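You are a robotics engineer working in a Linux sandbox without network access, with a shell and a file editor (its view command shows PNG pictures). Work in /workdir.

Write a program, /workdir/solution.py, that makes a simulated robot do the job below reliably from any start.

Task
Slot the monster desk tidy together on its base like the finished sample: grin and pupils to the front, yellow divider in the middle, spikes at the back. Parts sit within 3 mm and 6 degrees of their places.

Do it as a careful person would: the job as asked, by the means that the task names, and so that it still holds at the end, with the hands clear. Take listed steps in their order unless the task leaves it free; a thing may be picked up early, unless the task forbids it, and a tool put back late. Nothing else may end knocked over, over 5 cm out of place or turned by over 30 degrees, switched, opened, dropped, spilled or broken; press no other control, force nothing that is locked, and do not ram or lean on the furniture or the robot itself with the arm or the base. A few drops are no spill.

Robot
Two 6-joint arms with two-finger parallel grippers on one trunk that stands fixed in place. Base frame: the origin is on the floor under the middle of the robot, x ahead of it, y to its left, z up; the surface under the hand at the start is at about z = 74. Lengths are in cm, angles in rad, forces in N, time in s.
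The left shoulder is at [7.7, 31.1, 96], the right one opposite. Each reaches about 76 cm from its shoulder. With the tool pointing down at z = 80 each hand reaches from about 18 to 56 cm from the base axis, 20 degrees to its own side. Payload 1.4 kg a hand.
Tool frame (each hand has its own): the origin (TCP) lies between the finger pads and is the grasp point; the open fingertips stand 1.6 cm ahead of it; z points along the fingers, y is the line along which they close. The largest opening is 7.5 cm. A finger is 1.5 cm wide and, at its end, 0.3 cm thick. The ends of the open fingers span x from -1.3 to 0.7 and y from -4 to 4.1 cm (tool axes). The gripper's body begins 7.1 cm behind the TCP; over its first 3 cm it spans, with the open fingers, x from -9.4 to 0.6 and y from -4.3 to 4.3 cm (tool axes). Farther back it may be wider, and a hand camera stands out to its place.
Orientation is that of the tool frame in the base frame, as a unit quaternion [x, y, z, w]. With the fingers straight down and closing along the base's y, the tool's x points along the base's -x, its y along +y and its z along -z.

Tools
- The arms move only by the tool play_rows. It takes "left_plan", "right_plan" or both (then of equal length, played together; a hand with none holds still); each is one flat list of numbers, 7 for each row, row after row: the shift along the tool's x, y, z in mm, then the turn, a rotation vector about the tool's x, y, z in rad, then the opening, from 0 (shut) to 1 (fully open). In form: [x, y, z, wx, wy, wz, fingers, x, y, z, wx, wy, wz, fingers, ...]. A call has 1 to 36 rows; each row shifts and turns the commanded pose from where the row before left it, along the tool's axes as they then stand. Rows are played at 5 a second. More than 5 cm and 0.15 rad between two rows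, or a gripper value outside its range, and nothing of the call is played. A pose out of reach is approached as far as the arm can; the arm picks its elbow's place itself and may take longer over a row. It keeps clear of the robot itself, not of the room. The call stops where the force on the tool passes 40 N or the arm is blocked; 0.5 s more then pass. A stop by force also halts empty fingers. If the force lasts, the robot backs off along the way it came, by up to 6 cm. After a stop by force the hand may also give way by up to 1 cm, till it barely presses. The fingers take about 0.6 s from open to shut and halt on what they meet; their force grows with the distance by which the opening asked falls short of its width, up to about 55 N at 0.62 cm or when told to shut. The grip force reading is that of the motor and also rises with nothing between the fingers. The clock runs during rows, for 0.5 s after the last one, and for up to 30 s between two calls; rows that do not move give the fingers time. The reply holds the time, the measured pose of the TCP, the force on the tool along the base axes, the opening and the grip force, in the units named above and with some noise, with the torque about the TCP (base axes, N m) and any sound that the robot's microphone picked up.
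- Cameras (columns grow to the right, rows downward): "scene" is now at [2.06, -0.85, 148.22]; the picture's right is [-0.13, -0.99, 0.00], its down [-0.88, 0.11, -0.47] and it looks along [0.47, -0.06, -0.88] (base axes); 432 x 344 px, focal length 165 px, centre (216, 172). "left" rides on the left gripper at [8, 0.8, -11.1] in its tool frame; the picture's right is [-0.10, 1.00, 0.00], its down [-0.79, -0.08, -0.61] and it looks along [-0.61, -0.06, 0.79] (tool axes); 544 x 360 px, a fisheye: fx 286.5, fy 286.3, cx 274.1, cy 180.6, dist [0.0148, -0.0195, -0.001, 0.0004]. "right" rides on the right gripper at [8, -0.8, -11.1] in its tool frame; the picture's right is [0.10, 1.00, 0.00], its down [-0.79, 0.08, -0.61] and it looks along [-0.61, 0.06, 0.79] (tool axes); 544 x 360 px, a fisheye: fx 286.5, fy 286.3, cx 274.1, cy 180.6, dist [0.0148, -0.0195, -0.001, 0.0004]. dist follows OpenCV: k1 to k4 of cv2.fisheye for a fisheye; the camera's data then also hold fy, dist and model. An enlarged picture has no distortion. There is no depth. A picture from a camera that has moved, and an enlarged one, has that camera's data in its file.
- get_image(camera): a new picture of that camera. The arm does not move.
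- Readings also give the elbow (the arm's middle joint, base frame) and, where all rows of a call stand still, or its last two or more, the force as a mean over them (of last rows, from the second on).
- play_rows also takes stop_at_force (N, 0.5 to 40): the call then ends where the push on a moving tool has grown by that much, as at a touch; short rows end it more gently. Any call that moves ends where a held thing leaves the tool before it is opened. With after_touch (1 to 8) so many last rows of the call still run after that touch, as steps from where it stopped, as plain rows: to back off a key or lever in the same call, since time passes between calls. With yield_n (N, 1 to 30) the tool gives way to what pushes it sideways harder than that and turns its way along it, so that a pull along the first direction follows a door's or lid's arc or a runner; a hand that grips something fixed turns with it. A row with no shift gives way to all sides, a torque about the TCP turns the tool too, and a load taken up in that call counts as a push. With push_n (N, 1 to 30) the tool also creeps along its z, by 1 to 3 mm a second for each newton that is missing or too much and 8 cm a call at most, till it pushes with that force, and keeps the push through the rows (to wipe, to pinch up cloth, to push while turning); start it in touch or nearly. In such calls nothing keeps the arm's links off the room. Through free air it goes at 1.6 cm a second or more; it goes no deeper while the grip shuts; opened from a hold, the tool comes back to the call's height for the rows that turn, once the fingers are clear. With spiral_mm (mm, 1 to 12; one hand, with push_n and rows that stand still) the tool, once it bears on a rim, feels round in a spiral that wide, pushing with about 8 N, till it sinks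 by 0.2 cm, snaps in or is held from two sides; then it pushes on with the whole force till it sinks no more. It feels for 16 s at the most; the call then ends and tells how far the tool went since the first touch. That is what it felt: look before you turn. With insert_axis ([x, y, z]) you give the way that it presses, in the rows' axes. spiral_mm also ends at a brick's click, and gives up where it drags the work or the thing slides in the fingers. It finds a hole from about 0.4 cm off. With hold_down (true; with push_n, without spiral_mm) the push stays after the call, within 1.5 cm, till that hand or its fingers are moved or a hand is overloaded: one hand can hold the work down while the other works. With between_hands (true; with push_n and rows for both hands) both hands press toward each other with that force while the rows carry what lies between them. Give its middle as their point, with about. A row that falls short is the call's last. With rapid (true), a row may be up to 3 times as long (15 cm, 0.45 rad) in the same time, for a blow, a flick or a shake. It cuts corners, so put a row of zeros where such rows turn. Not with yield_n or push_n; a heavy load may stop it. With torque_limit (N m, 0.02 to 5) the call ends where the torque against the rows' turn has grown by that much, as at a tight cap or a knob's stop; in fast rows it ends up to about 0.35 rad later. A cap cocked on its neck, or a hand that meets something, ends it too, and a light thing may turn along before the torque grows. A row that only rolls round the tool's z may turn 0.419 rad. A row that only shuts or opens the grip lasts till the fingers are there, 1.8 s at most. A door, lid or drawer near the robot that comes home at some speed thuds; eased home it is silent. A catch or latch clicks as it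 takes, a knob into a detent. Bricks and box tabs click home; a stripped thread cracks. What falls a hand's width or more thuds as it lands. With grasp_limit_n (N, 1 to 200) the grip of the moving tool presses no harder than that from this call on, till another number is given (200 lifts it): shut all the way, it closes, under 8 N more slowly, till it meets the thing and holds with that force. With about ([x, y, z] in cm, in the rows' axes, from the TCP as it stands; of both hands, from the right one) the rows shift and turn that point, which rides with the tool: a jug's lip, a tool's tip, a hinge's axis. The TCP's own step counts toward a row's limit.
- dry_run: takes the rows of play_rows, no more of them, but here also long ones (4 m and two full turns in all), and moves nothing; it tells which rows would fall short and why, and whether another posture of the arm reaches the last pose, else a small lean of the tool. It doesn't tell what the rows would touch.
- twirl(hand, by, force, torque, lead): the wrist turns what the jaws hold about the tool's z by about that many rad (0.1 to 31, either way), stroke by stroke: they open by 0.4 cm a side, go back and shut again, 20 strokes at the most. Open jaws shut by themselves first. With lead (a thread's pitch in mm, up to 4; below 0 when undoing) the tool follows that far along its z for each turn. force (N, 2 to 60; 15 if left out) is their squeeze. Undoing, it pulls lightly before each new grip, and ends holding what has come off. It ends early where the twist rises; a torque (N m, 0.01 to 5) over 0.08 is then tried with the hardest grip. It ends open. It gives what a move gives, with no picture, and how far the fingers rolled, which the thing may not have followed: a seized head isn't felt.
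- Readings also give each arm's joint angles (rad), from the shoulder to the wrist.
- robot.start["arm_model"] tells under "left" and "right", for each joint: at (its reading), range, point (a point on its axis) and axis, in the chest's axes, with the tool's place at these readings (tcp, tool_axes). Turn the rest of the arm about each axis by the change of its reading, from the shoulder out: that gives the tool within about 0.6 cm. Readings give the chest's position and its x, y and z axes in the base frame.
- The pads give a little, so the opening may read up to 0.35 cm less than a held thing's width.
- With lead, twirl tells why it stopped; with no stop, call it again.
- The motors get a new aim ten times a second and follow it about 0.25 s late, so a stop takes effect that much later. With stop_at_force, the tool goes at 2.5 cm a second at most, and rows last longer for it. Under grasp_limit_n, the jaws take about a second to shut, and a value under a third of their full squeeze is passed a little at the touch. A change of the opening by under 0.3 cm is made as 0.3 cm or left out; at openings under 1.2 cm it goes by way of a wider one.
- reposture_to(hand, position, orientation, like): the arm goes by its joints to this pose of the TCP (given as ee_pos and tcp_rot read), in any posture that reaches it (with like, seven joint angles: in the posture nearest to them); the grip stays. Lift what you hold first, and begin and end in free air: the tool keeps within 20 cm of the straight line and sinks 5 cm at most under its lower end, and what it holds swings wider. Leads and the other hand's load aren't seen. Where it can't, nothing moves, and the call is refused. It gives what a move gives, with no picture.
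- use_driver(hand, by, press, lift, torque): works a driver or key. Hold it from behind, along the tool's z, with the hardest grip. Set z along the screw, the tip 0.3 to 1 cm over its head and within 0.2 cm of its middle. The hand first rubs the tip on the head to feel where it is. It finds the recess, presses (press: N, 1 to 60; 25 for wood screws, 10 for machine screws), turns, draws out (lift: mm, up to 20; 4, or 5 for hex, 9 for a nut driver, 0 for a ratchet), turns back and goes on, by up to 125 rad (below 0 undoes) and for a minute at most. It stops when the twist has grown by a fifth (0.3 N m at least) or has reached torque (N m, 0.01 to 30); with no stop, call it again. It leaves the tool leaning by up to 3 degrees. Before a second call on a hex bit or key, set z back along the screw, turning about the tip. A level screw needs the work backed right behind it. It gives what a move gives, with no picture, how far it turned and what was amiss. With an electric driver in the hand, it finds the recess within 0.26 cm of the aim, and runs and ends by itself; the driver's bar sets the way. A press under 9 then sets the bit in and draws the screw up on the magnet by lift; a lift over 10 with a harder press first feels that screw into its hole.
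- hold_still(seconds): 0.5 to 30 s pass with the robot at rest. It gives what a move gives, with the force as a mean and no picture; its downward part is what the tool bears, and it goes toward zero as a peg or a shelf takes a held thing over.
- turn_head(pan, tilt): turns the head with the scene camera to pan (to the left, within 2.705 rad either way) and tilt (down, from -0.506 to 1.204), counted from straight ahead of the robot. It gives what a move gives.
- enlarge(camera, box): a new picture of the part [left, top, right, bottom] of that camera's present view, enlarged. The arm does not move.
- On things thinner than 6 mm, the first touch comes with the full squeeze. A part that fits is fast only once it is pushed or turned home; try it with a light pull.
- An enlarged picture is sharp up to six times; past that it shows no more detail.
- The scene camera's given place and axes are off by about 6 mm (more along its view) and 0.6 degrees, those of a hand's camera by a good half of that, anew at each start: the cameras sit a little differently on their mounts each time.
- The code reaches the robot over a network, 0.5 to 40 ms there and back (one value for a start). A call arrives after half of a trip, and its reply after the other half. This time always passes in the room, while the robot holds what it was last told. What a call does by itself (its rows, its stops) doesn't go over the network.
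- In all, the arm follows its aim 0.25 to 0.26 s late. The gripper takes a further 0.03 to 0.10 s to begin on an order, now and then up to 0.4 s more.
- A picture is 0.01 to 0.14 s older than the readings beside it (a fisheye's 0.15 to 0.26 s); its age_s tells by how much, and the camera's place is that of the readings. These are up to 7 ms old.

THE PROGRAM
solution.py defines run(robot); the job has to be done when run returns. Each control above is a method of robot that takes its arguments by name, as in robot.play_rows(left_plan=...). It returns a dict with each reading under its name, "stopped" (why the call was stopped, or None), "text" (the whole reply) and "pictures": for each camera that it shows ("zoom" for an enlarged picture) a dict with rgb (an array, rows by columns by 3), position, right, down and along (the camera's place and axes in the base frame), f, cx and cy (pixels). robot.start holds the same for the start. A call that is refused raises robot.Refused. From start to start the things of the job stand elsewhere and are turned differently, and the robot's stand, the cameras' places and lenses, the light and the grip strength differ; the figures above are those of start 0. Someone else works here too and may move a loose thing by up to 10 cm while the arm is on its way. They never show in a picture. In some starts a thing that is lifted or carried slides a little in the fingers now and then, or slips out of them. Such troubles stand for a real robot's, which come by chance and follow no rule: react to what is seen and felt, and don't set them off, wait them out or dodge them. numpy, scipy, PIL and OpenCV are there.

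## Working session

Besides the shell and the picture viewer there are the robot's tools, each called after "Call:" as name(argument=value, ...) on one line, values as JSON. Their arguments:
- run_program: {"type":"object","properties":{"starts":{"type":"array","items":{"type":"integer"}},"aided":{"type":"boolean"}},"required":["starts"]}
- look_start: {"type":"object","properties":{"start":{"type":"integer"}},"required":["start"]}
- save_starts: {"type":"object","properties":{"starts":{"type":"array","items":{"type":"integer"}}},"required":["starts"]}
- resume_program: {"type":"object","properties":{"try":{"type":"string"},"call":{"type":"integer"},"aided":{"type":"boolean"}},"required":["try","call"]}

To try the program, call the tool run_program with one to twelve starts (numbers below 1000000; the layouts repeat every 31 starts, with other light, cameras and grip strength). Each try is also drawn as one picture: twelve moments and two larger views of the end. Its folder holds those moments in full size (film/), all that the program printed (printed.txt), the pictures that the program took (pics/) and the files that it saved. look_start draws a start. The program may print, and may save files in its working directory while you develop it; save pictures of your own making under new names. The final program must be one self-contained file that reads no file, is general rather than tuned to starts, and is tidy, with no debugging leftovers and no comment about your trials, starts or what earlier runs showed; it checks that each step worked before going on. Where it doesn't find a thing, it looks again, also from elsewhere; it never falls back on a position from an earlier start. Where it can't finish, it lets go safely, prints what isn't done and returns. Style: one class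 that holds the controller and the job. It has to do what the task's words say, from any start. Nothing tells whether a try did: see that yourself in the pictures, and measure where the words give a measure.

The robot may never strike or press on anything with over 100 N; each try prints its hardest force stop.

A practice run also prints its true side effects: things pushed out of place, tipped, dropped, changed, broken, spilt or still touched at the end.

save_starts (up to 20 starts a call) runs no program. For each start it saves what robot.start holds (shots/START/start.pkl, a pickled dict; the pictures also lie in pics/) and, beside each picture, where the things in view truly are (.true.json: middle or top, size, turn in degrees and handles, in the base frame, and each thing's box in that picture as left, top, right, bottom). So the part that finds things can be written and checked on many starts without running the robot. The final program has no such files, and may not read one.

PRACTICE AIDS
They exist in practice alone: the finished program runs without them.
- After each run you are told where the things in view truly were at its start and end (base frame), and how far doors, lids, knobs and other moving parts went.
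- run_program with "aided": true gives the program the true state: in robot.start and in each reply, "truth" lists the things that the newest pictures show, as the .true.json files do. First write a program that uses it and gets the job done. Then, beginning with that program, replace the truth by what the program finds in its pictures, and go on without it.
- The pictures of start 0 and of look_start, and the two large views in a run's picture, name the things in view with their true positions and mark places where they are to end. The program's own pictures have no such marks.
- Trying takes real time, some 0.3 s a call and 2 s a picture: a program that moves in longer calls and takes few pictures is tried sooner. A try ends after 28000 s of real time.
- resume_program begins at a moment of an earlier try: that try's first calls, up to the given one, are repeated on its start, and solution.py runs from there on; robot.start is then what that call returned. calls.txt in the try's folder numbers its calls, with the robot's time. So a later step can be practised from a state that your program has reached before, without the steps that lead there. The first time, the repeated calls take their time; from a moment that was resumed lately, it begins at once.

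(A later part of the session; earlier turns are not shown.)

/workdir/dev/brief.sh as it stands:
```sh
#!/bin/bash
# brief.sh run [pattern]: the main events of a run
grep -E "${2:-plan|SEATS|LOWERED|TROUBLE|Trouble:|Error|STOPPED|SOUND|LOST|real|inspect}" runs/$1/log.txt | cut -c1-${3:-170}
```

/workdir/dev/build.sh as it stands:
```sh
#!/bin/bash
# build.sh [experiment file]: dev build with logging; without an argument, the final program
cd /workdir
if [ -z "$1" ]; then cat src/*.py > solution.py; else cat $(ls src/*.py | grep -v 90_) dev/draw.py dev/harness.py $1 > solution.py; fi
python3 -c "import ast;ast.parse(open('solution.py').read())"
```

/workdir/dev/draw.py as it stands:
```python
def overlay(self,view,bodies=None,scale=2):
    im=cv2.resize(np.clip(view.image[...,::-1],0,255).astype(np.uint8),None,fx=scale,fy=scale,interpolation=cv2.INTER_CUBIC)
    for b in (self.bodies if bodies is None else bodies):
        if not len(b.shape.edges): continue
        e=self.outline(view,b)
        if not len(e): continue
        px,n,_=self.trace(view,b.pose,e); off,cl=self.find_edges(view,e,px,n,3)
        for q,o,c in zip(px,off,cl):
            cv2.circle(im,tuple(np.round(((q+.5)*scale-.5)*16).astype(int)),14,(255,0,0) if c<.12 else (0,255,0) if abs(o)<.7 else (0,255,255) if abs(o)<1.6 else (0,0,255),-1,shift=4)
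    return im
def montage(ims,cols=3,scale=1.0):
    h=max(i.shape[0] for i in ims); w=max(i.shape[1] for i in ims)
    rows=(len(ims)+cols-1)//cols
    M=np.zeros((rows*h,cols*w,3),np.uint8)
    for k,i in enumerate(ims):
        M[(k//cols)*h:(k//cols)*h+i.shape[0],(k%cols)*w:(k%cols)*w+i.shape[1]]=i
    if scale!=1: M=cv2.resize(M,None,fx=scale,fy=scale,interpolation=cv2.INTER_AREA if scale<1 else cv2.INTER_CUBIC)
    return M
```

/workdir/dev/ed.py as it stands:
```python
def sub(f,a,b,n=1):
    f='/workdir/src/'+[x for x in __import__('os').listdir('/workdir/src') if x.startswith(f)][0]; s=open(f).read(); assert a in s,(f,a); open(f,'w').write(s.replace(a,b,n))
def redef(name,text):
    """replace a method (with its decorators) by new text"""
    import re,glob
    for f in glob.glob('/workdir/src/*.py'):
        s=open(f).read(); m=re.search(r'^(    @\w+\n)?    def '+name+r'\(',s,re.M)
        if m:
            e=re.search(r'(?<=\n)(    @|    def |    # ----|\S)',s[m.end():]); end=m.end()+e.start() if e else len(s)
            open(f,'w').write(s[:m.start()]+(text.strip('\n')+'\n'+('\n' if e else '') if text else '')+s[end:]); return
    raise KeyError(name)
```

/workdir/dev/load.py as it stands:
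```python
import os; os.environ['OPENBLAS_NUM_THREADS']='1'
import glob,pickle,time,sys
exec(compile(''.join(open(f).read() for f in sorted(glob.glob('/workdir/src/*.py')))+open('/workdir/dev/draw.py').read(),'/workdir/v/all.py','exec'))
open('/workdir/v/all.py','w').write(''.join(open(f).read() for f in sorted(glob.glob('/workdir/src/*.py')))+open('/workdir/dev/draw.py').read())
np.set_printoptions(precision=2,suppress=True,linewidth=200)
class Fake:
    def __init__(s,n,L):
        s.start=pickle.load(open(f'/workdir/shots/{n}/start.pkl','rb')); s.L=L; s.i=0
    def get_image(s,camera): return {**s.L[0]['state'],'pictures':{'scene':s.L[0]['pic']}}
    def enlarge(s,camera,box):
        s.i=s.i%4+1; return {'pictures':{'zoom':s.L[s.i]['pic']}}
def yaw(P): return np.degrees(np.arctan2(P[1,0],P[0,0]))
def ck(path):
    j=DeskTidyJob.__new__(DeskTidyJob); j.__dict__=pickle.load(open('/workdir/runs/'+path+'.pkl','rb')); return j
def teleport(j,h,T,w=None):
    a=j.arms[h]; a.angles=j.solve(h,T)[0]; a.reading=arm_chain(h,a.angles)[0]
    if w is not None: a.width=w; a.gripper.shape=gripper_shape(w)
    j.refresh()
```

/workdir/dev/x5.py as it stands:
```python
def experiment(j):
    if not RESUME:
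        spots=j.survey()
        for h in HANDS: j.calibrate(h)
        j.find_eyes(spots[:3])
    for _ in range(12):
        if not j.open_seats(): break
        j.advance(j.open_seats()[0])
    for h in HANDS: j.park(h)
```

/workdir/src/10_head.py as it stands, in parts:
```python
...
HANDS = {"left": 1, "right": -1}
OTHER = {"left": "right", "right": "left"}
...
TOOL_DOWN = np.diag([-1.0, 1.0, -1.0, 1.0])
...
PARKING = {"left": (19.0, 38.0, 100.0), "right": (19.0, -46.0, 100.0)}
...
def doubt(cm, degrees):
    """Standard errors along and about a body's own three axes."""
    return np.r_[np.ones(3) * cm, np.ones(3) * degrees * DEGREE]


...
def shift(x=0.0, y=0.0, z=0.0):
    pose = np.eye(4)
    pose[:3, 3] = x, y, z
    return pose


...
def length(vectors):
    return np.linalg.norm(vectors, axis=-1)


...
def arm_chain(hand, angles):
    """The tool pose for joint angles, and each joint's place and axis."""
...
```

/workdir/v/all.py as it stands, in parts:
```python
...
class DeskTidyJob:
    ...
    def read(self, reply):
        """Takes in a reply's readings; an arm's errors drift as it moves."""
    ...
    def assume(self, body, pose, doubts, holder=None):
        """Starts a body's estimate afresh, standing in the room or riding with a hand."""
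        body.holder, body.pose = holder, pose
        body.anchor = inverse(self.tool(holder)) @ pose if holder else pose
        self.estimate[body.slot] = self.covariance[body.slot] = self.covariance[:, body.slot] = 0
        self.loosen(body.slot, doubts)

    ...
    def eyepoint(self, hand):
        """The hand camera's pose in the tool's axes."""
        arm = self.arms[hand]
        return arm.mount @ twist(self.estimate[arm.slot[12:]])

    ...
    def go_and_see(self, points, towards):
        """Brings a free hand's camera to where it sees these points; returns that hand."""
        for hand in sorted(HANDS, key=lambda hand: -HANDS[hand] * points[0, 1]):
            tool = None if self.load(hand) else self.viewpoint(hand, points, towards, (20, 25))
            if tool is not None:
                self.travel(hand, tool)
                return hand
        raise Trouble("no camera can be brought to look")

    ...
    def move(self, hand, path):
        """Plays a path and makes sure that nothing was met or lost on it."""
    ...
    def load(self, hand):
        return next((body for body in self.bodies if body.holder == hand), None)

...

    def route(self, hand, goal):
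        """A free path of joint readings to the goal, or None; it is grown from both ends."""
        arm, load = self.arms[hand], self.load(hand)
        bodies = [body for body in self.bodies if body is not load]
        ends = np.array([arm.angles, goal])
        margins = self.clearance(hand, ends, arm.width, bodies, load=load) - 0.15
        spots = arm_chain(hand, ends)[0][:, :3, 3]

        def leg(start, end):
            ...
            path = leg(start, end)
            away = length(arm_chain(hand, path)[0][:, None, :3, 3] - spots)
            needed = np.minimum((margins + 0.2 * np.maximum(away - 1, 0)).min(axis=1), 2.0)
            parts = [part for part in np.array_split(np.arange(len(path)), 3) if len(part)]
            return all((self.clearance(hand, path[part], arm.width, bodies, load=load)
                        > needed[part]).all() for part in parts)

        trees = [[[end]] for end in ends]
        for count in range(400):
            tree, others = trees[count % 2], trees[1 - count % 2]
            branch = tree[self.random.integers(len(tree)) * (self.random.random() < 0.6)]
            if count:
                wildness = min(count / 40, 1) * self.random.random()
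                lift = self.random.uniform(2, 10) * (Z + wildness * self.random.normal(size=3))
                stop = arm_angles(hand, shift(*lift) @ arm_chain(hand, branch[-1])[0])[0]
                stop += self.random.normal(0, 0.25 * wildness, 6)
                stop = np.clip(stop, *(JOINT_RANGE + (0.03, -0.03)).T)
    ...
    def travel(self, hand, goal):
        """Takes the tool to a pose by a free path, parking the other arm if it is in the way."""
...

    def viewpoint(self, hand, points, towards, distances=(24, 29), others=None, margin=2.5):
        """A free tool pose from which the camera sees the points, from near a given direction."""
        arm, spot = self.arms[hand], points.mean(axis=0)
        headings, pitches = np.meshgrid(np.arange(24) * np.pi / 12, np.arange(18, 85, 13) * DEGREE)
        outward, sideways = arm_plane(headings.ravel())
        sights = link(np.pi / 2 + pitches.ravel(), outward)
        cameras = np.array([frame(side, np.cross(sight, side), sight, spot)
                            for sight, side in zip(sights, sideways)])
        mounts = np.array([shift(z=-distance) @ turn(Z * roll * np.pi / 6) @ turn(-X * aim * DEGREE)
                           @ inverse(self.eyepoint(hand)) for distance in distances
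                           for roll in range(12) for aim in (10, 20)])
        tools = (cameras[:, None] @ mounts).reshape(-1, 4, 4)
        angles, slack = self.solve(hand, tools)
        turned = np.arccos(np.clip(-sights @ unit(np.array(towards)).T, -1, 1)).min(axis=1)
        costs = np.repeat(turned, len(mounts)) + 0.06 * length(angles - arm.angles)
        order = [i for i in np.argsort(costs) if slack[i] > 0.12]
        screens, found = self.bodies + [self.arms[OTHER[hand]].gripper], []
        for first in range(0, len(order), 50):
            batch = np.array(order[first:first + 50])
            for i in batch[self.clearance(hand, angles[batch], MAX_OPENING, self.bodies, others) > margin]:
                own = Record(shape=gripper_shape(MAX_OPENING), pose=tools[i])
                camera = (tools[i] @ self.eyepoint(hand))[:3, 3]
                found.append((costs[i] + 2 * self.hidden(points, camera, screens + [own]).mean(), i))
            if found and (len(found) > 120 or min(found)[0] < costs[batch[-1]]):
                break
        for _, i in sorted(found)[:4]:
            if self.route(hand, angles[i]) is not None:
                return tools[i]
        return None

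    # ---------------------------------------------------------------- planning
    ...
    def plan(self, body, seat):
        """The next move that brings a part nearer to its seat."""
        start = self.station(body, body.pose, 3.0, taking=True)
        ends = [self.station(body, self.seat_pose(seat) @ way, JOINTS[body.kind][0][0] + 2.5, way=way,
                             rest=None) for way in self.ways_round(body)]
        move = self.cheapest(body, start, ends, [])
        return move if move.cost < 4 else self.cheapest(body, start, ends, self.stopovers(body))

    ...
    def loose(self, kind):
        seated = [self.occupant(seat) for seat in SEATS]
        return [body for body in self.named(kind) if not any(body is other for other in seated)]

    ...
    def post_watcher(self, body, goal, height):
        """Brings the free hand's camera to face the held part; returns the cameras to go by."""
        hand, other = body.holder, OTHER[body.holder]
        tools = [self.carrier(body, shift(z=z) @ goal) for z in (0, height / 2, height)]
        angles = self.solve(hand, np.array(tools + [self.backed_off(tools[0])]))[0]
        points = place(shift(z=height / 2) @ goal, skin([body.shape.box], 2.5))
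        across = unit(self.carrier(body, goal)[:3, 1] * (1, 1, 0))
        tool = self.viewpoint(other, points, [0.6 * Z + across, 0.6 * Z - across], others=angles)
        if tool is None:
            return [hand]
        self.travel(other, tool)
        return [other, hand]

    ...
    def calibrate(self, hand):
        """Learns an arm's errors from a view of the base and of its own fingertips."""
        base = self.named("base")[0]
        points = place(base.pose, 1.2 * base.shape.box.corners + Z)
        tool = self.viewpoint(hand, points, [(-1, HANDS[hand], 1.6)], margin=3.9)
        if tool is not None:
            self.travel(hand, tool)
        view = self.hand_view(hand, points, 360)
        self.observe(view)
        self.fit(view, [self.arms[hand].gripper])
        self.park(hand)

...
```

```bash
cd /workdir; python3 - <<'E'
exec(open('dev/ed.py').read())
sub('50','''        order = [i for i in np.argsort(costs) if slack[i] > 0.12]
        screens, found = self.bodies + [self.arms[OTHER[hand]].gripper], []
        for first in range(0, len(order), 50):
''','''        order = [i for i in np.argsort(costs) if slack[i] > 0.25]
        screens, found, tries = self.bodies + [self.arms[OTHER[hand]].gripper], [], 0
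        for first in range(0, len(order), 50):
''')
sub('50','''            if found and (len(found) > 120 or min(found)[0] < costs[batch[-1]]):
                break
        for _, i in sorted(found)[:4]:
            if self.route(hand, angles[i]) is not None:
                return tools[i]
        return None
''','''            while found and (len(found) > 120 or min(found)[0] < costs[batch[-1]] or len(batch) < 50):
                best, tries = min(found)[1], tries + 1
                path = self.route(hand, angles[best], 60)
                if path is not None or tries > 8:
                    return path
                found = [entry for entry in found if length(angles[entry[1]] - angles[best]) > 0.5]
        return None
''')
sub('50','def route(self, hand, goal):','def route(self, hand, goal, effort=400):')
sub('50','for count in range(400):','for count in range(effort):')
sub('50','''    def viewpoint(self, hand, points, towards, distances=(24, 29), others=None, margin=2.5):
        """A free tool pose from which the camera sees the points, from near a given direction."""''','''    def way_to_view(self, hand, points, towards, distances=(24, 29), others=None, margin=2.5):
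        """A path to where the camera sees the points from near a given direction, or None."""''')
sub('40','''            tool = None if self.load(hand) else self.viewpoint(hand, points, towards, (20, 25))
            if tool is not None:
                self.travel(hand, tool)
''','''            path = None if self.load(hand) else self.way_to_view(hand, points, towards, (20, 25))
            if path is not None:
                self.move(hand, path)
''')
sub('70','''        tool = self.viewpoint(other, points, [0.6 * Z + across, 0.6 * Z - across], others=angles)
        if tool is None:
            return [hand]
        self.travel(other, tool)
''','''        path = self.way_to_view(other, points, [0.6 * Z + across, 0.6 * Z - across], others=angles)
        if path is None:
            return [hand]
        self.move(other, path)
''')
sub('70','''        tool = self.viewpoint(hand, points, [(-1, HANDS[hand], 1.6)], margin=3.9)
        if tool is not None:
            self.travel(hand, tool)
''','''        path = self.way_to_view(hand, points, [(-1, HANDS[hand], 1.6)], margin=3.9)
        if path is not None:
            self.move(hand, path)
''')
E
python3 - <<'E'
exec(open('dev/load.py').read())
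import os
f=sorted(glob.glob(f'runs/016_start7/ck*.pkl'),key=os.path.getmtime)[-1]; j=ck(f[5:-4]); b=j.loose('face')[0]
m=j.plan(b,'face'); h=m.hand; teleport(j,'right',shift(*PARKING['right'])@TOOL_DOWN); G=m.end.pose
teleport(j,h,shift(z=10)@G@m.grasp.pose,.6); j.assume(b,shift(z=10)@G,doubt(.1,1),h)
j.move=lambda h,p: print('move',p[-1],(arm_chain(h,p[-1])[0]@j.eyepoint(h))[:3,3])
t=time.time();print(j.post_watcher(b,G,10),time.time()-t)
E
dev/build.sh dev/x5.py
```

```text
['left'] 0.8318769931793213
```

Call:
run_program(starts=[1,3,15,7,4,12], aided=true)

```text
start 1: the program ran to its end; ended at 502 s after 353 calls; force stops 0; side effects: none; picture: runs/018_start1/film.png
truly, at the start (base frame, cm): side panel middle [39.5, 14.5, 79.2], turned -90.0 degrees; side panel middle [39.5, 29.0, 79.2], turned -90.0 degrees; spiked panel middle [52.0, 30.0, 80.9], turned -90.0 degrees; divider panel middle [55.5, 14.5, 78.9], turned -90.0 degrees; face panel middle [41.0, -20.5, 79.5], turned -90.0 degrees; wooden eye middle [35.6, -38.8, 76.4], turned -65.0 degrees; wooden eye middle [55.1, -19.3, 76.4], turned 51.0 degrees; desk tidy base middle [45.5, -3.0, 75.6], turned -90.0 degrees; desk tidy project board middle [44.5, -3.0, 75.4], turned -90.0 degrees; finished desk tidy middle [53.3, -35.5, 81.6], turned -90.0 degrees
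truly, at the end (base frame, cm): side panel middle [45.4, -8.0, 79.9], turned 0.0 degrees; side panel middle [45.5, 2.0, 79.9], turned 180.0 degrees; spiked panel middle [49.5, -3.0, 82.3], turned -90.0 degrees; divider panel middle [45.5, -3.0, 80.3], turned -90.0 degrees; face panel middle [41.5, -3.0, 80.9], turned -90.0 degrees; wooden eye middle [36.1, -37.3, 76.4], turned -70.0 degrees; wooden eye middle [34.1, -47.1, 74.8], turned 155.0 degrees; finished desk tidy middle [53.3, -35.5, 81.6], turned -90.0 degrees; red jumper middle [48.3, -69.9, 76.7], its own corners (two of the hem, then the upper outer ends) [[49.2, -60.6, 74.5], [53.5, -81.1, 74.2], [47.2, -72.0, 74.1], [46.0, -70.7, 74.1]], the middle of its top edge [55.5, -72.4, 74.2], 15% lying open; desk tidy base middle [45.5, -3.0, 75.6], turned -90.0 degrees; desk tidy project board middle [44.5, -3.0, 75.4], turned -90.0 degrees
EXC '_gripper_force'])
    ~~~~~~~~~~~~^^^^^^^^^^^^^^^^^
  File "solution.py", line 1385, in take
    raise Trouble(f"the {body.kind} is not where it was")
<run_path>.Trouble: the eye is not where it was

start 3: the program ran to its end; ended at 293 s after 221 calls; force stops 0; side effects: dt divider is still touched; picture: runs/018_start3/film.png
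truly, at the start (base frame, cm): side panel middle [44.5, 19.5, 79.2], turned -90.0 degrees; side panel middle [44.5, 34.0, 79.2], turned -90.0 degrees; spiked panel middle [57.0, 35.0, 80.9], turned -90.0 degrees; divider panel middle [60.5, 19.5, 78.9], turned -90.0 degrees; face panel middle [46.0, -15.5, 79.5], turned -90.0 degrees; wooden eye middle [34.5, -22.7, 76.4], turned -122.0 degrees; wooden eye middle [41.1, -27.7, 76.4], turned 61.0 degrees; desk tidy base middle [50.5, 2.0, 75.6], turned -90.0 degrees; desk tidy project board middle [49.5, 2.0, 75.4], turned -90.0 degrees; finished desk tidy middle [58.3, -30.5, 81.6], turned -90.0 degrees
truly, at the end (base frame, cm): side panel middle [53.8, -3.4, 80.1], turned -1.0 degrees; side panel middle [54.0, 7.4, 80.1], turned -2.0 degrees; spiked panel middle [57.0, 35.0, 80.9], turned -90.0 degrees; divider panel middle [54.0, 2.3, 86.8], turned -91.0 degrees; face panel middle [46.0, -15.5, 79.5], turned -90.0 degrees; wooden eye middle [34.5, -22.7, 76.4], turned -122.0 degrees; wooden eye middle [41.1, -27.7, 76.4], turned 61.0 degrees; desk tidy base middle [53.7, 1.7, 75.6], turned -91.0 degrees; desk tidy project board middle [49.5, 2.0, 75.4], turned -90.0 degrees; finished desk tidy middle [58.3, -30.5, 81.6], turned -90.0 degrees
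EXC ~~~~~^^^^^^^^^^^^^^^^^^^^^^^^^^^^^^^^^^^^^^^^^^^^^^^^^^^
  File "solution.py", line 1482, in insert
    raise Trouble(f"the {body.kind} does not go in")
<run_path>.Trouble: the divider does not go in

start 15: the program ran to its end; ended at 231 s after 192 calls; force stops 0; side effects: none; picture: runs/018_start15/film.png
truly, at the start (base frame, cm): side panel middle [49.5, 9.5, 79.2], turned -90.0 degrees; side panel middle [49.5, 24.0, 79.2], turned -90.0 degrees; spiked panel middle [62.0, 25.0, 80.9], turned -90.0 degrees; divider panel middle [65.5, 9.5, 78.9], turned -90.0 degrees; face panel middle [51.0, -25.5, 79.5], turned -90.0 degrees; wooden eye middle [52.5, -50.7, 75.5], turned -4.0 degrees; wooden eye middle [52.0, -42.5, 76.4], turned 149.0 degrees; finished desk tidy middle [63.3, -40.5, 81.6], turned -90.0 degrees
truly, at the end (base frame, cm): side panel middle [56.1, -13.1, 79.9], turned 180.0 degrees; side panel middle [56.1, -3.1, 79.9], turned 0.0 degrees; spiked panel middle [62.0, 25.0, 80.9], turned -90.0 degrees; divider panel middle [65.5, 9.5, 78.9], turned -90.0 degrees; face panel middle [51.0, -25.5, 79.5], turned -90.0 degrees; wooden eye middle [52.5, -50.7, 75.5], turned -4.0 degrees; wooden eye middle [52.0, -42.5, 76.4], turned 149.0 degrees; desk tidy base middle [56.1, -8.1, 75.6], turned -90.0 degrees; desk tidy project board middle [54.5, -8.0, 75.4], turned -90.0 degrees; finished desk tidy middle [63.3, -40.5, 81.6], turned -90.0 degrees
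EXC                ~~~~~~~~~~~~~~~^^^^^^
  File "solution.py", line 1534, in advance
    raise Trouble(f"no {kind} can be brought to its place")
<run_path>.Trouble: no divider can be brought to its place

start 7: the program ran to its end; ended at 312 s after 219 calls; force stops 0; side effects: none; picture: runs/018_start7/film.png
truly, at the start (base frame, cm): side panel middle [34.5, 29.5, 79.2], turned -90.0 degrees; side panel middle [34.5, 44.0, 79.2], turned -90.0 degrees; spiked panel middle [47.0, 45.0, 80.9], turned -90.0 degrees; divider panel middle [50.5, 29.5, 78.9], turned -90.0 degrees; face panel middle [36.0, -5.5, 79.5], turned -90.0 degrees; wooden eye middle [26.1, 5.9, 76.4], turned -109.0 degrees; wooden eye middle [22.7, -30.4, 74.8], turned -30.0 degrees; desk tidy base middle [40.5, 12.0, 75.6], turned -90.0 degrees; desk tidy project board middle [39.5, 12.0, 75.4], turned -90.0 degrees; finished desk tidy middle [48.3, -20.5, 81.6], turned -90.0 degrees
truly, at the end (base frame, cm): side panel middle [40.5, 7.1, 79.9], turned 0.0 degrees; side panel middle [40.5, 17.1, 79.9], turned 180.0 degrees; spiked panel middle [44.5, 12.1, 82.3], turned -90.0 degrees; divider panel middle [40.5, 12.1, 80.3], turned -90.0 degrees; face panel middle [36.0, -5.5, 79.5], turned -90.0 degrees; wooden eye middle [26.1, 5.9, 76.4], turned -109.0 degrees; wooden eye middle [22.7, -30.4, 74.8], turned -30.0 degrees; desk tidy base middle [40.5, 12.0, 75.6], turned -90.0 degrees; desk tidy project board middle [39.5, 12.0, 75.4], turned -90.0 degrees; finished desk tidy middle [48.3, -20.5, 81.6], turned -90.0 degrees
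EXC                ~~~~~~~~~~~~~~~^^^^^^
  File "solution.py", line 1534, in advance
    raise Trouble(f"no {kind} can be brought to its place")
<run_path>.Trouble: no divider can be brought to its place

start 4: the program ran to its end; ended at 304 s after 258 calls; force stops 0; side effects: dt divider is still touched; picture: runs/018_start4/film.png
truly, at the start (base frame, cm): side panel middle [44.5, 29.5, 79.2], turned -90.0 degrees; side panel middle [44.5, 44.0, 79.2], turned -90.0 degrees; spiked panel middle [57.0, 45.0, 80.9], turned -90.0 degrees; divider panel middle [60.5, 29.5, 78.9], turned -90.0 degrees; face panel middle [46.0, -5.5, 79.5], turned -90.0 degrees; wooden eye middle [38.6, -34.9, 75.5], turned 82.0 degrees; wooden eye middle [50.9, -5.1, 76.4], turned -131.0 degrees; red jumper middle [53.3, -54.9, 76.7], its own corners (two of the hem, then the upper outer ends) [[54.2, -45.6, 74.5], [58.6, -66.1, 74.2], [52.2, -57.0, 74.1], [51.1, -55.7, 74.1]], the middle of its top edge [60.5, -57.3, 74.2], 15% lying open; finished desk tidy middle [58.3, -20.5, 81.6], turned -90.0 degrees
truly, at the end (base frame, cm): side panel middle [50.5, 7.0, 79.9], turned -180.0 degrees; side panel middle [50.5, 17.0, 79.9], turned -180.0 degrees; spiked panel middle [57.0, 45.0, 80.9], turned -90.0 degrees; divider panel middle [50.8, 11.8, 88.5], turned 90.0 degrees; face panel middle [46.0, -5.5, 79.5], turned -90.0 degrees; wooden eye middle [38.6, -34.9, 75.5], turned 82.0 degrees; wooden eye middle [50.9, -5.1, 76.4], turned -131.0 degrees; desk tidy base middle [50.5, 12.0, 75.6], turned -90.0 degrees; desk tidy project board middle [49.5, 12.0, 75.4], turned -90.0 degrees; finished desk tidy middle [58.3, -20.5, 81.6], turned -90.0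 degrees
EXC ~~~~~^^^^^^^^^^^^^^^^^^^^^^^^^^^^^^^^^^^^^^^^^^^^^^^^^^^
  File "solution.py", line 1482, in insert
    raise Trouble(f"the {body.kind} does not go in")
<run_path>.Trouble: the divider does not go in

start 12: the program ran to its end; ended at 590 s after 425 calls; force stops 0; side effects: none; picture: runs/018_start12/film.png
truly, at the start (base frame, cm): side panel middle [39.5, 9.5, 79.2], turned -90.0 degrees; side panel middle [39.5, 24.0, 79.2], turned -90.0 degrees; spiked panel middle [52.0, 25.0, 80.9], turned -90.0 degrees; divider panel middle [55.5, 9.5, 78.9], turned -90.0 degrees; face panel middle [41.0, -25.5, 79.5], turned -90.0 degrees; wooden eye middle [29.0, -40.1, 76.4], turned -5.0 degrees; wooden eye middle [25.0, -20.6, 74.8], turned 75.0 degrees; desk tidy base middle [45.5, -8.0, 75.6], turned -90.0 degrees; desk tidy project board middle [44.5, -8.0, 75.4], turned -90.0 degrees; finished desk tidy middle [53.3, -40.5, 81.6], turned -90.0 degrees
truly, at the end (base frame, cm): side panel middle [45.8, -12.9, 79.9], turned -179.0 degrees; side panel middle [45.7, -2.9, 79.9], turned 1.0 degrees; spiked panel middle [49.8, -7.9, 82.3], turned -89.0 degrees; divider panel middle [45.7, -7.9, 80.3], turned -89.0 degrees; face panel middle [41.8, -8.0, 80.9], turned -89.0 degrees; wooden eye middle [41.7, -5.4, 85.8], turned -89.0 degrees; wooden eye middle [25.0, -20.6, 74.8], turned 75.0 degrees; desk tidy project board middle [44.5, -8.0, 75.4], turned -90.0 degrees; desk tidy base middle [45.7, -7.9, 75.6], turned -89.0 degrees; finished desk tidy middle [53.3, -40.5, 81.6], turned -90.0 degrees
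EXC pper_force'])
    ~~~~~~~~~~~~^^^^^^^^^^^^^^^^^
  File "solution.py", line 1389, in take
    raise Trouble(f"the {hand} hand missed the {body.kind}")
<run_path>.Trouble: the right hand missed the eye
```

```bash
cd /workdir; echo "== 1"; awk '/ADVANCE left eye/{f=1} f' runs/018_start1/log.txt | grep -vE "^ +[A-Za-z~^]" | cut -c1-190 | head -14; python3 - <<'E'
import ast
last={}
for l in open('runs/018_start1/truth.txt'):
    t,r=l.split(' ',1); E=[(x['centre'],x['yaw'],x['tilt']) for x in ast.literal_eval(r) if 'eye' in x['name']]
    for e in E:
        if str(e) not in last: last[str(e)]=1; print(t,e)
E
echo "== 12"; awk '/ADVANCE right eye/{f=1} f' runs/018_start12/log.txt | grep -vE "^ +[A-Za-z~^]" | cut -c1-190 | head -6;  echo "== 7"; dev/brief.sh 018_start7 "SEATS|plan" | tail -4
```

```text
== 1
 433.2 #321 ADVANCE left eye
 433.2 #321 plan eye [ 55.  -19.3  75. ] 3.08 right [ 0.13  0.   -0.99 -0.12  0.    2.19] w 1.58 lean 0 via [ 34.48 -39.91  74.9 ] cpu 3.6
 458.0 #328     look 141 right cam 1.8mm 0.13d bas:42/1.00 eye*:66/1.00 d[ 0.  -0.  -0.  -0.1 -0.   0.1] 
 459.6 #330     look 142 right cam 0.5mm 0.03d bas:27/1.00 eye*:64/0.98 d[-0.  0.  0. -0.  0. -0.] 
 468.1 #335 TAKEN right 1.55 38.3
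 481.0 #338   off [ 0.6 -0.8 28.6 -0.3 -0.3  0. ] F [-1.8, 1.3, 7.5] w 1.55
 482.1 #339   off [-0.6 -1.5 26.1 -0.2  0.1 -0.2] F [-0.7, 0.4, 12.4] w 1.55
 483.7 #340   off [-2.9 -2.  19.7 -0.3  0.9 -0.4] F [-3.0, 0.4, 16.1] w 1.57
 484.9 #341   off [-4.9 -4.9 10.9 -0.8  1.3 -0.3] F [-2.2, -1.9, 13.3] w 1.58
 486.0 #342   off [ 0.3 -0.4 -5.4  0.2 -0.1  0.5] F [-0.5, -0.4, 7.4] w 1.55
 486.9 #343   off [ 0.6 -0.5 -5.8  0.1 -0.   0.5] F [-1.3, -0.4, 13.2] w 1.55
 487.8 #344   off [ 0.2 -0.7 -6.4 -0.1  0.2 -0.4] F [-0.9, -0.7, 17.8] w 1.55
 488.8 #345   off [-0.2 -0.9 -6.8 -0.2  0.3 -0.6] F [-2.3, 0.7, 23.0] w 1.55
 488.8 #345 LOWERED -6.8mm
0.0 ([35.6, -38.8, 76.4], -65.0, 0)
0.0 ([55.1, -19.3, 76.4], 51.0, 0)
465.6 ([55.3, -19.3, 76.4], 51.0, 1)
468.1 ([55.2, -19.4, 79.1], 51.0, 1)
476.9 ([35.3, -39.9, 88.1], 61.0, 3)
479.7 ([34.9, -39.6, 80.0], 60.0, 2)
481.0 ([34.8, -39.6, 79.4], 60.0, 2)
482.1 ([34.8, -39.7, 79.3], 60.0, 7)
483.7 ([35.7, -38.8, 76.4], -65.0, 1)
483.7 ([34.7, -40.1, 79.1], 60.0, 19)
484.9 ([35.7, -38.8, 76.4], -65.0, 0)
484.9 ([34.6, -40.9, 78.6], 60.0, 41)
486.0 ([36.1, -37.3, 76.4], -70.0, 0)
486.0 ([34.4, -40.4, 76.9], 60.0, 54)
489.9 ([33.5, -47.1, 75.6], 146.0, 72)
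491.0 ([34.1, -47.1, 74.8], 155.0, 90)
== 12
 569.1 #412 ADVANCE right eye
 569.1 #412 plan eye [ 26.5 -20.4  74.9] 2.41 right [ 0.    0.92 -0.38  0.   -1.25  1.82] w 3.36 lean 0 direct cpu 0.1
 583.4 #418     look 185 right cam 1.2mm 0.23d eye*:59/0.80 d[ 0.  -0.   0.   0.   0.1  0.1] 
 585.1 #421     look 186 right cam 0.2mm 0.01d eye*:59/0.78 d[-0.   0.  -0.   0.   0.   0.1] 
 590.3 #425 Traceback (most recent call last):
<run_path>.Trouble: the right hand missed the eye
== 7
 230.8 #158 SEATS right side:1.0mm/0.8d left side:0.8mm/0.4d divider:0.7mm/0.6d
 230.8 #158 plan spiked [47.3 45.4 74.9] 0.02 left [-0.17  0.   -0.98  0.03  0.    8.9 ] w 0.6 lean 0 direct cpu 0.1
 311.2 #219 SEATS right side:0.7mm/0.5d left side:0.9mm/0.5d divider:4.0mm/0.4d spikes:1.2mm/0.3d
 311.2 #219 plan divider [40.7 12.2 75.9] inf cpu 17.0
```

```bash
cd /workdir; for s in 3 4; do echo "== $s"; awk '/ADVANCE divider/{f=1} f' runs/018_start$s/log.txt | grep -E "plan|TAKEN| off |LOWERED" | cut -c1-110 | head -18; done; dev/brief.sh 018_start15 "LOWERED" | tr '\n' ' '; dev/brief.sh 018_start12 "LOWERED" | tr '\n' ' '
```

```text
== 3
 172.1 #106 plan divider [60.8 21.  74.8] 3.39 left [ 0.77  0.   -0.64 -0.15  0.    7.22] w 0.6 lean 9 direct 
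 199.4 #121 TAKEN left 0.49 52.4
 229.7 #130   off [  0.3  -1.3 100.6  -0.2  -0.6  -0. ] F [-1.5, -0.4, -0.2] w 0.49
 231.0 #133   off [-1.5  0.9 92.4  0.1 -0.2  0.3] F [3.1, -0.8, 0.1] w 0.49
 232.5 #136   off [-1.3  0.8 86.5  0.  -0.2  0. ] F [-3.3, 1.1, -0.7] w 0.49
 234.1 #139   off [ 0.9  1.8 84.5  0.3 -0.2 -0.3] F [0.2, 0.3, -0.2] w 0.49
 235.5 #142   off [ 0.6 -0.6 82.3 -0.1  0.3 -0.2] F [0.8, -0.5, -0.5] w 0.49
 237.0 #144   off [-0.  -1.8 76.9 -0.3  0.3  0.3] F [0.8, -0.6, -0.1] w 0.49
 238.5 #146   off [ 0.8 -2.  62.3 -0.2  0.2  0.1] F [-1.1, 0.7, 0.0] w 0.49
 239.9 #148   off [-0.  -2.  52.9 -0.6  0.3 -0.1] F [-1.2, 0.9, -0.2] w 0.49
 241.0 #150   off [ 0.2 -1.7 41.8 -0.2 -0.1  0.1] F [0.2, -0.3, -0.1] w 0.49
 242.1 #152   off [ 0.2 -1.8 41.8 -0.2 -0.1  0. ] F [-1.2, -0.7, -0.2] w 0.49
 243.3 #154   off [ 0.4 -1.8 41.9 -0.1 -0.2 -0.1] F [-3.7, 0.0, 1.5] w 0.49
 244.4 #156   off [ 0.8 -2.2 42.1 -0.3 -0.2  0. ] F [-3.8, 0.1, 1.6] w 0.49
 245.8 #158   off [ 1.3 -1.9 42.  -0.2 -0.3 -0.1] F [-3.2, 0.7, 3.0] w 0.49
 245.8 #158 LOWERED 42.0mm
 250.2 #163   off [-0.4 -1.4 55.  -0.2  0.3 -0.1] F [-0.2, 0.6, -1.1] w 0.49
 251.3 #165   off [-0.4 -1.9 50.  -0.1  0.1  0.1] F [-0.3, -0.3, 0.6] w 0.49
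== 4
 173.7 #124 plan divider [61.1 29.5 74.7] 1.99 left [-0.34  0.   -0.94  0.07  0.    7.28] w 0.6 lean 9 direct 
 201.4 #136 TAKEN left 0.53 35.6
 227.9 #145   off [ 0.6  2.5 98.3  0.6 -0.4 -0.5] F [0.3, 0.5, -0.2] w 0.53
 229.3 #148   off [-0.4 -0.2 87.   0.3 -0.2 -0.3] F [0.5, 0.0, -0.1] w 0.53
 230.9 #151   off [-1.4  1.1 82.3  0.1  0.1 -0.1] F [1.7, -0.4, -0.2] w 0.53
 232.4 #154   off [-1.2  0.8 83.1 -0.1  0.1 -0.1] F [-0.1, 0.2, -1.1] w 0.53
 234.2 #157   off [-0.2 -1.3 82.9 -0.3 -0.   0.2] F [-1.3, -0.6, -0.5] w 0.53
 235.9 #160   off [-0.3 -0.  83.6 -0.2  0.2  0.3] F [2.5, -0.7, -0.6] w 0.53
 237.5 #163   off [-0.3 -0.5 83.8 -0.4  0.3 -0.1] F [0.1, 0.4, -0.9] w 0.53
 239.1 #165   off [ 0.8  0.5 79.5  0.1 -0.2 -0.1] F [-0.6, 1.1, -0.7] w 0.53
 240.2 #167   off [ 0.4 -0.6 78.4 -0.  -0.1  0.3] F [4.8, -0.9, 0.2] w 0.53
 241.5 #169   off [ 0.6  0.6 68.   0.1 -0.  -0.3] F [2.8, -0.3, 0.0] w 0.53
 242.8 #171   off [ 0.4  0.8 57.1  0.2  0.   0.1] F [0.8, -0.1, 0.4] w 0.53
 244.2 #173   off [ 0.   0.1 51.9 -0.   0.2 -0. ] F [-0.9, 0.0, -0.5] w 0.53
 245.4 #175   off [ 0.3  0.5 47.1 -0.1  0.2 -0.1] F [1.1, 0.5, -0.4] w 0.53
 246.6 #177   off [ 0.2  0.6 45.  -0.1  0.2 -0.1] F [0.3, 0.4, 0.2] w 0.53
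 247.9 #179   off [ 0.2  0.4 43.4  0.2  0.2  0.1] F [-4.2, 1.0, -1.5] w 0.53
 249.1 #181   off [ 0.   0.3 43.1  0.1  0.2  0. ] F [0.3, -0.2, -0.9] w 0.53
 115.5 #64 LOWERED 5.0mm  129.9 #86 LOWERED 0.2mm  185.9 #122 LOWERED 3.0mm  207.5 #159 LOWERED 2.8mm  225.0 #187 LOWERED -1.1mm  105.7 #63 LOWERED 0.2mm  160.2 #104 LOWERED -1.4mm  234.9 #159 LOWERED 39.9mm  247.8 #176 LOWERED 39.0mm  264.8 #197 LOWERED 1.4mm  347.6 #252 LOWERED 4.3mm  355.6 #261 LOWERED 3.0mm  364.5 #270 LOWERED 2.2mm  411.9 #298 LOWERED -2.2mm  494.0 #362 LOWERED -0.1mm  563.7 #407 LOWERED 0.1mm 
```

```bash
cd /workdir; ls; wc -l src/*.py dev/*.py
```

```text
bak
dev
montage.py
pics
runs
shots
solution.py
src
start0
tab.py
tab2.py
v
   435 src/10_head.py
   110 src/20_class.py
   235 src/30_vision.py
   210 src/40_survey.py
   244 src/50_motion.py
   138 src/60_plan.py
   183 src/70_job.py
    18 dev/draw.py
    34 dev/e1.py
    21 dev/e2.py
    14 dev/e3.py
    25 dev/e4.py
    13 dev/e5.py
    11 dev/ed.py
    58 dev/harness.py
   120 dev/lib0.py
    18 dev/load.py
   108 dev/meas.py
    15 dev/montage.py
     9 dev/t1.py
     8 dev/t10.py
    26 dev/t11.py
    35 dev/t12.py
    12 dev/t13.py
    10 dev/t14.py
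    10 dev/t15.py
     7 dev/t16.py
    14 dev/t17.py
    17 dev/t2.py
    13 dev/t3.py
    20 dev/t4.py
    33 dev/t5.py
    28 dev/t6.py
    30 dev/t7.py
     7 dev/t8.py
    10 dev/t9.py
    31 dev/x1.py
    23 dev/x2.py
    22 dev/x3.py
    13 dev/x4.py
     9 dev/x5.py
     3 dev/x6.py
  2400 total
```

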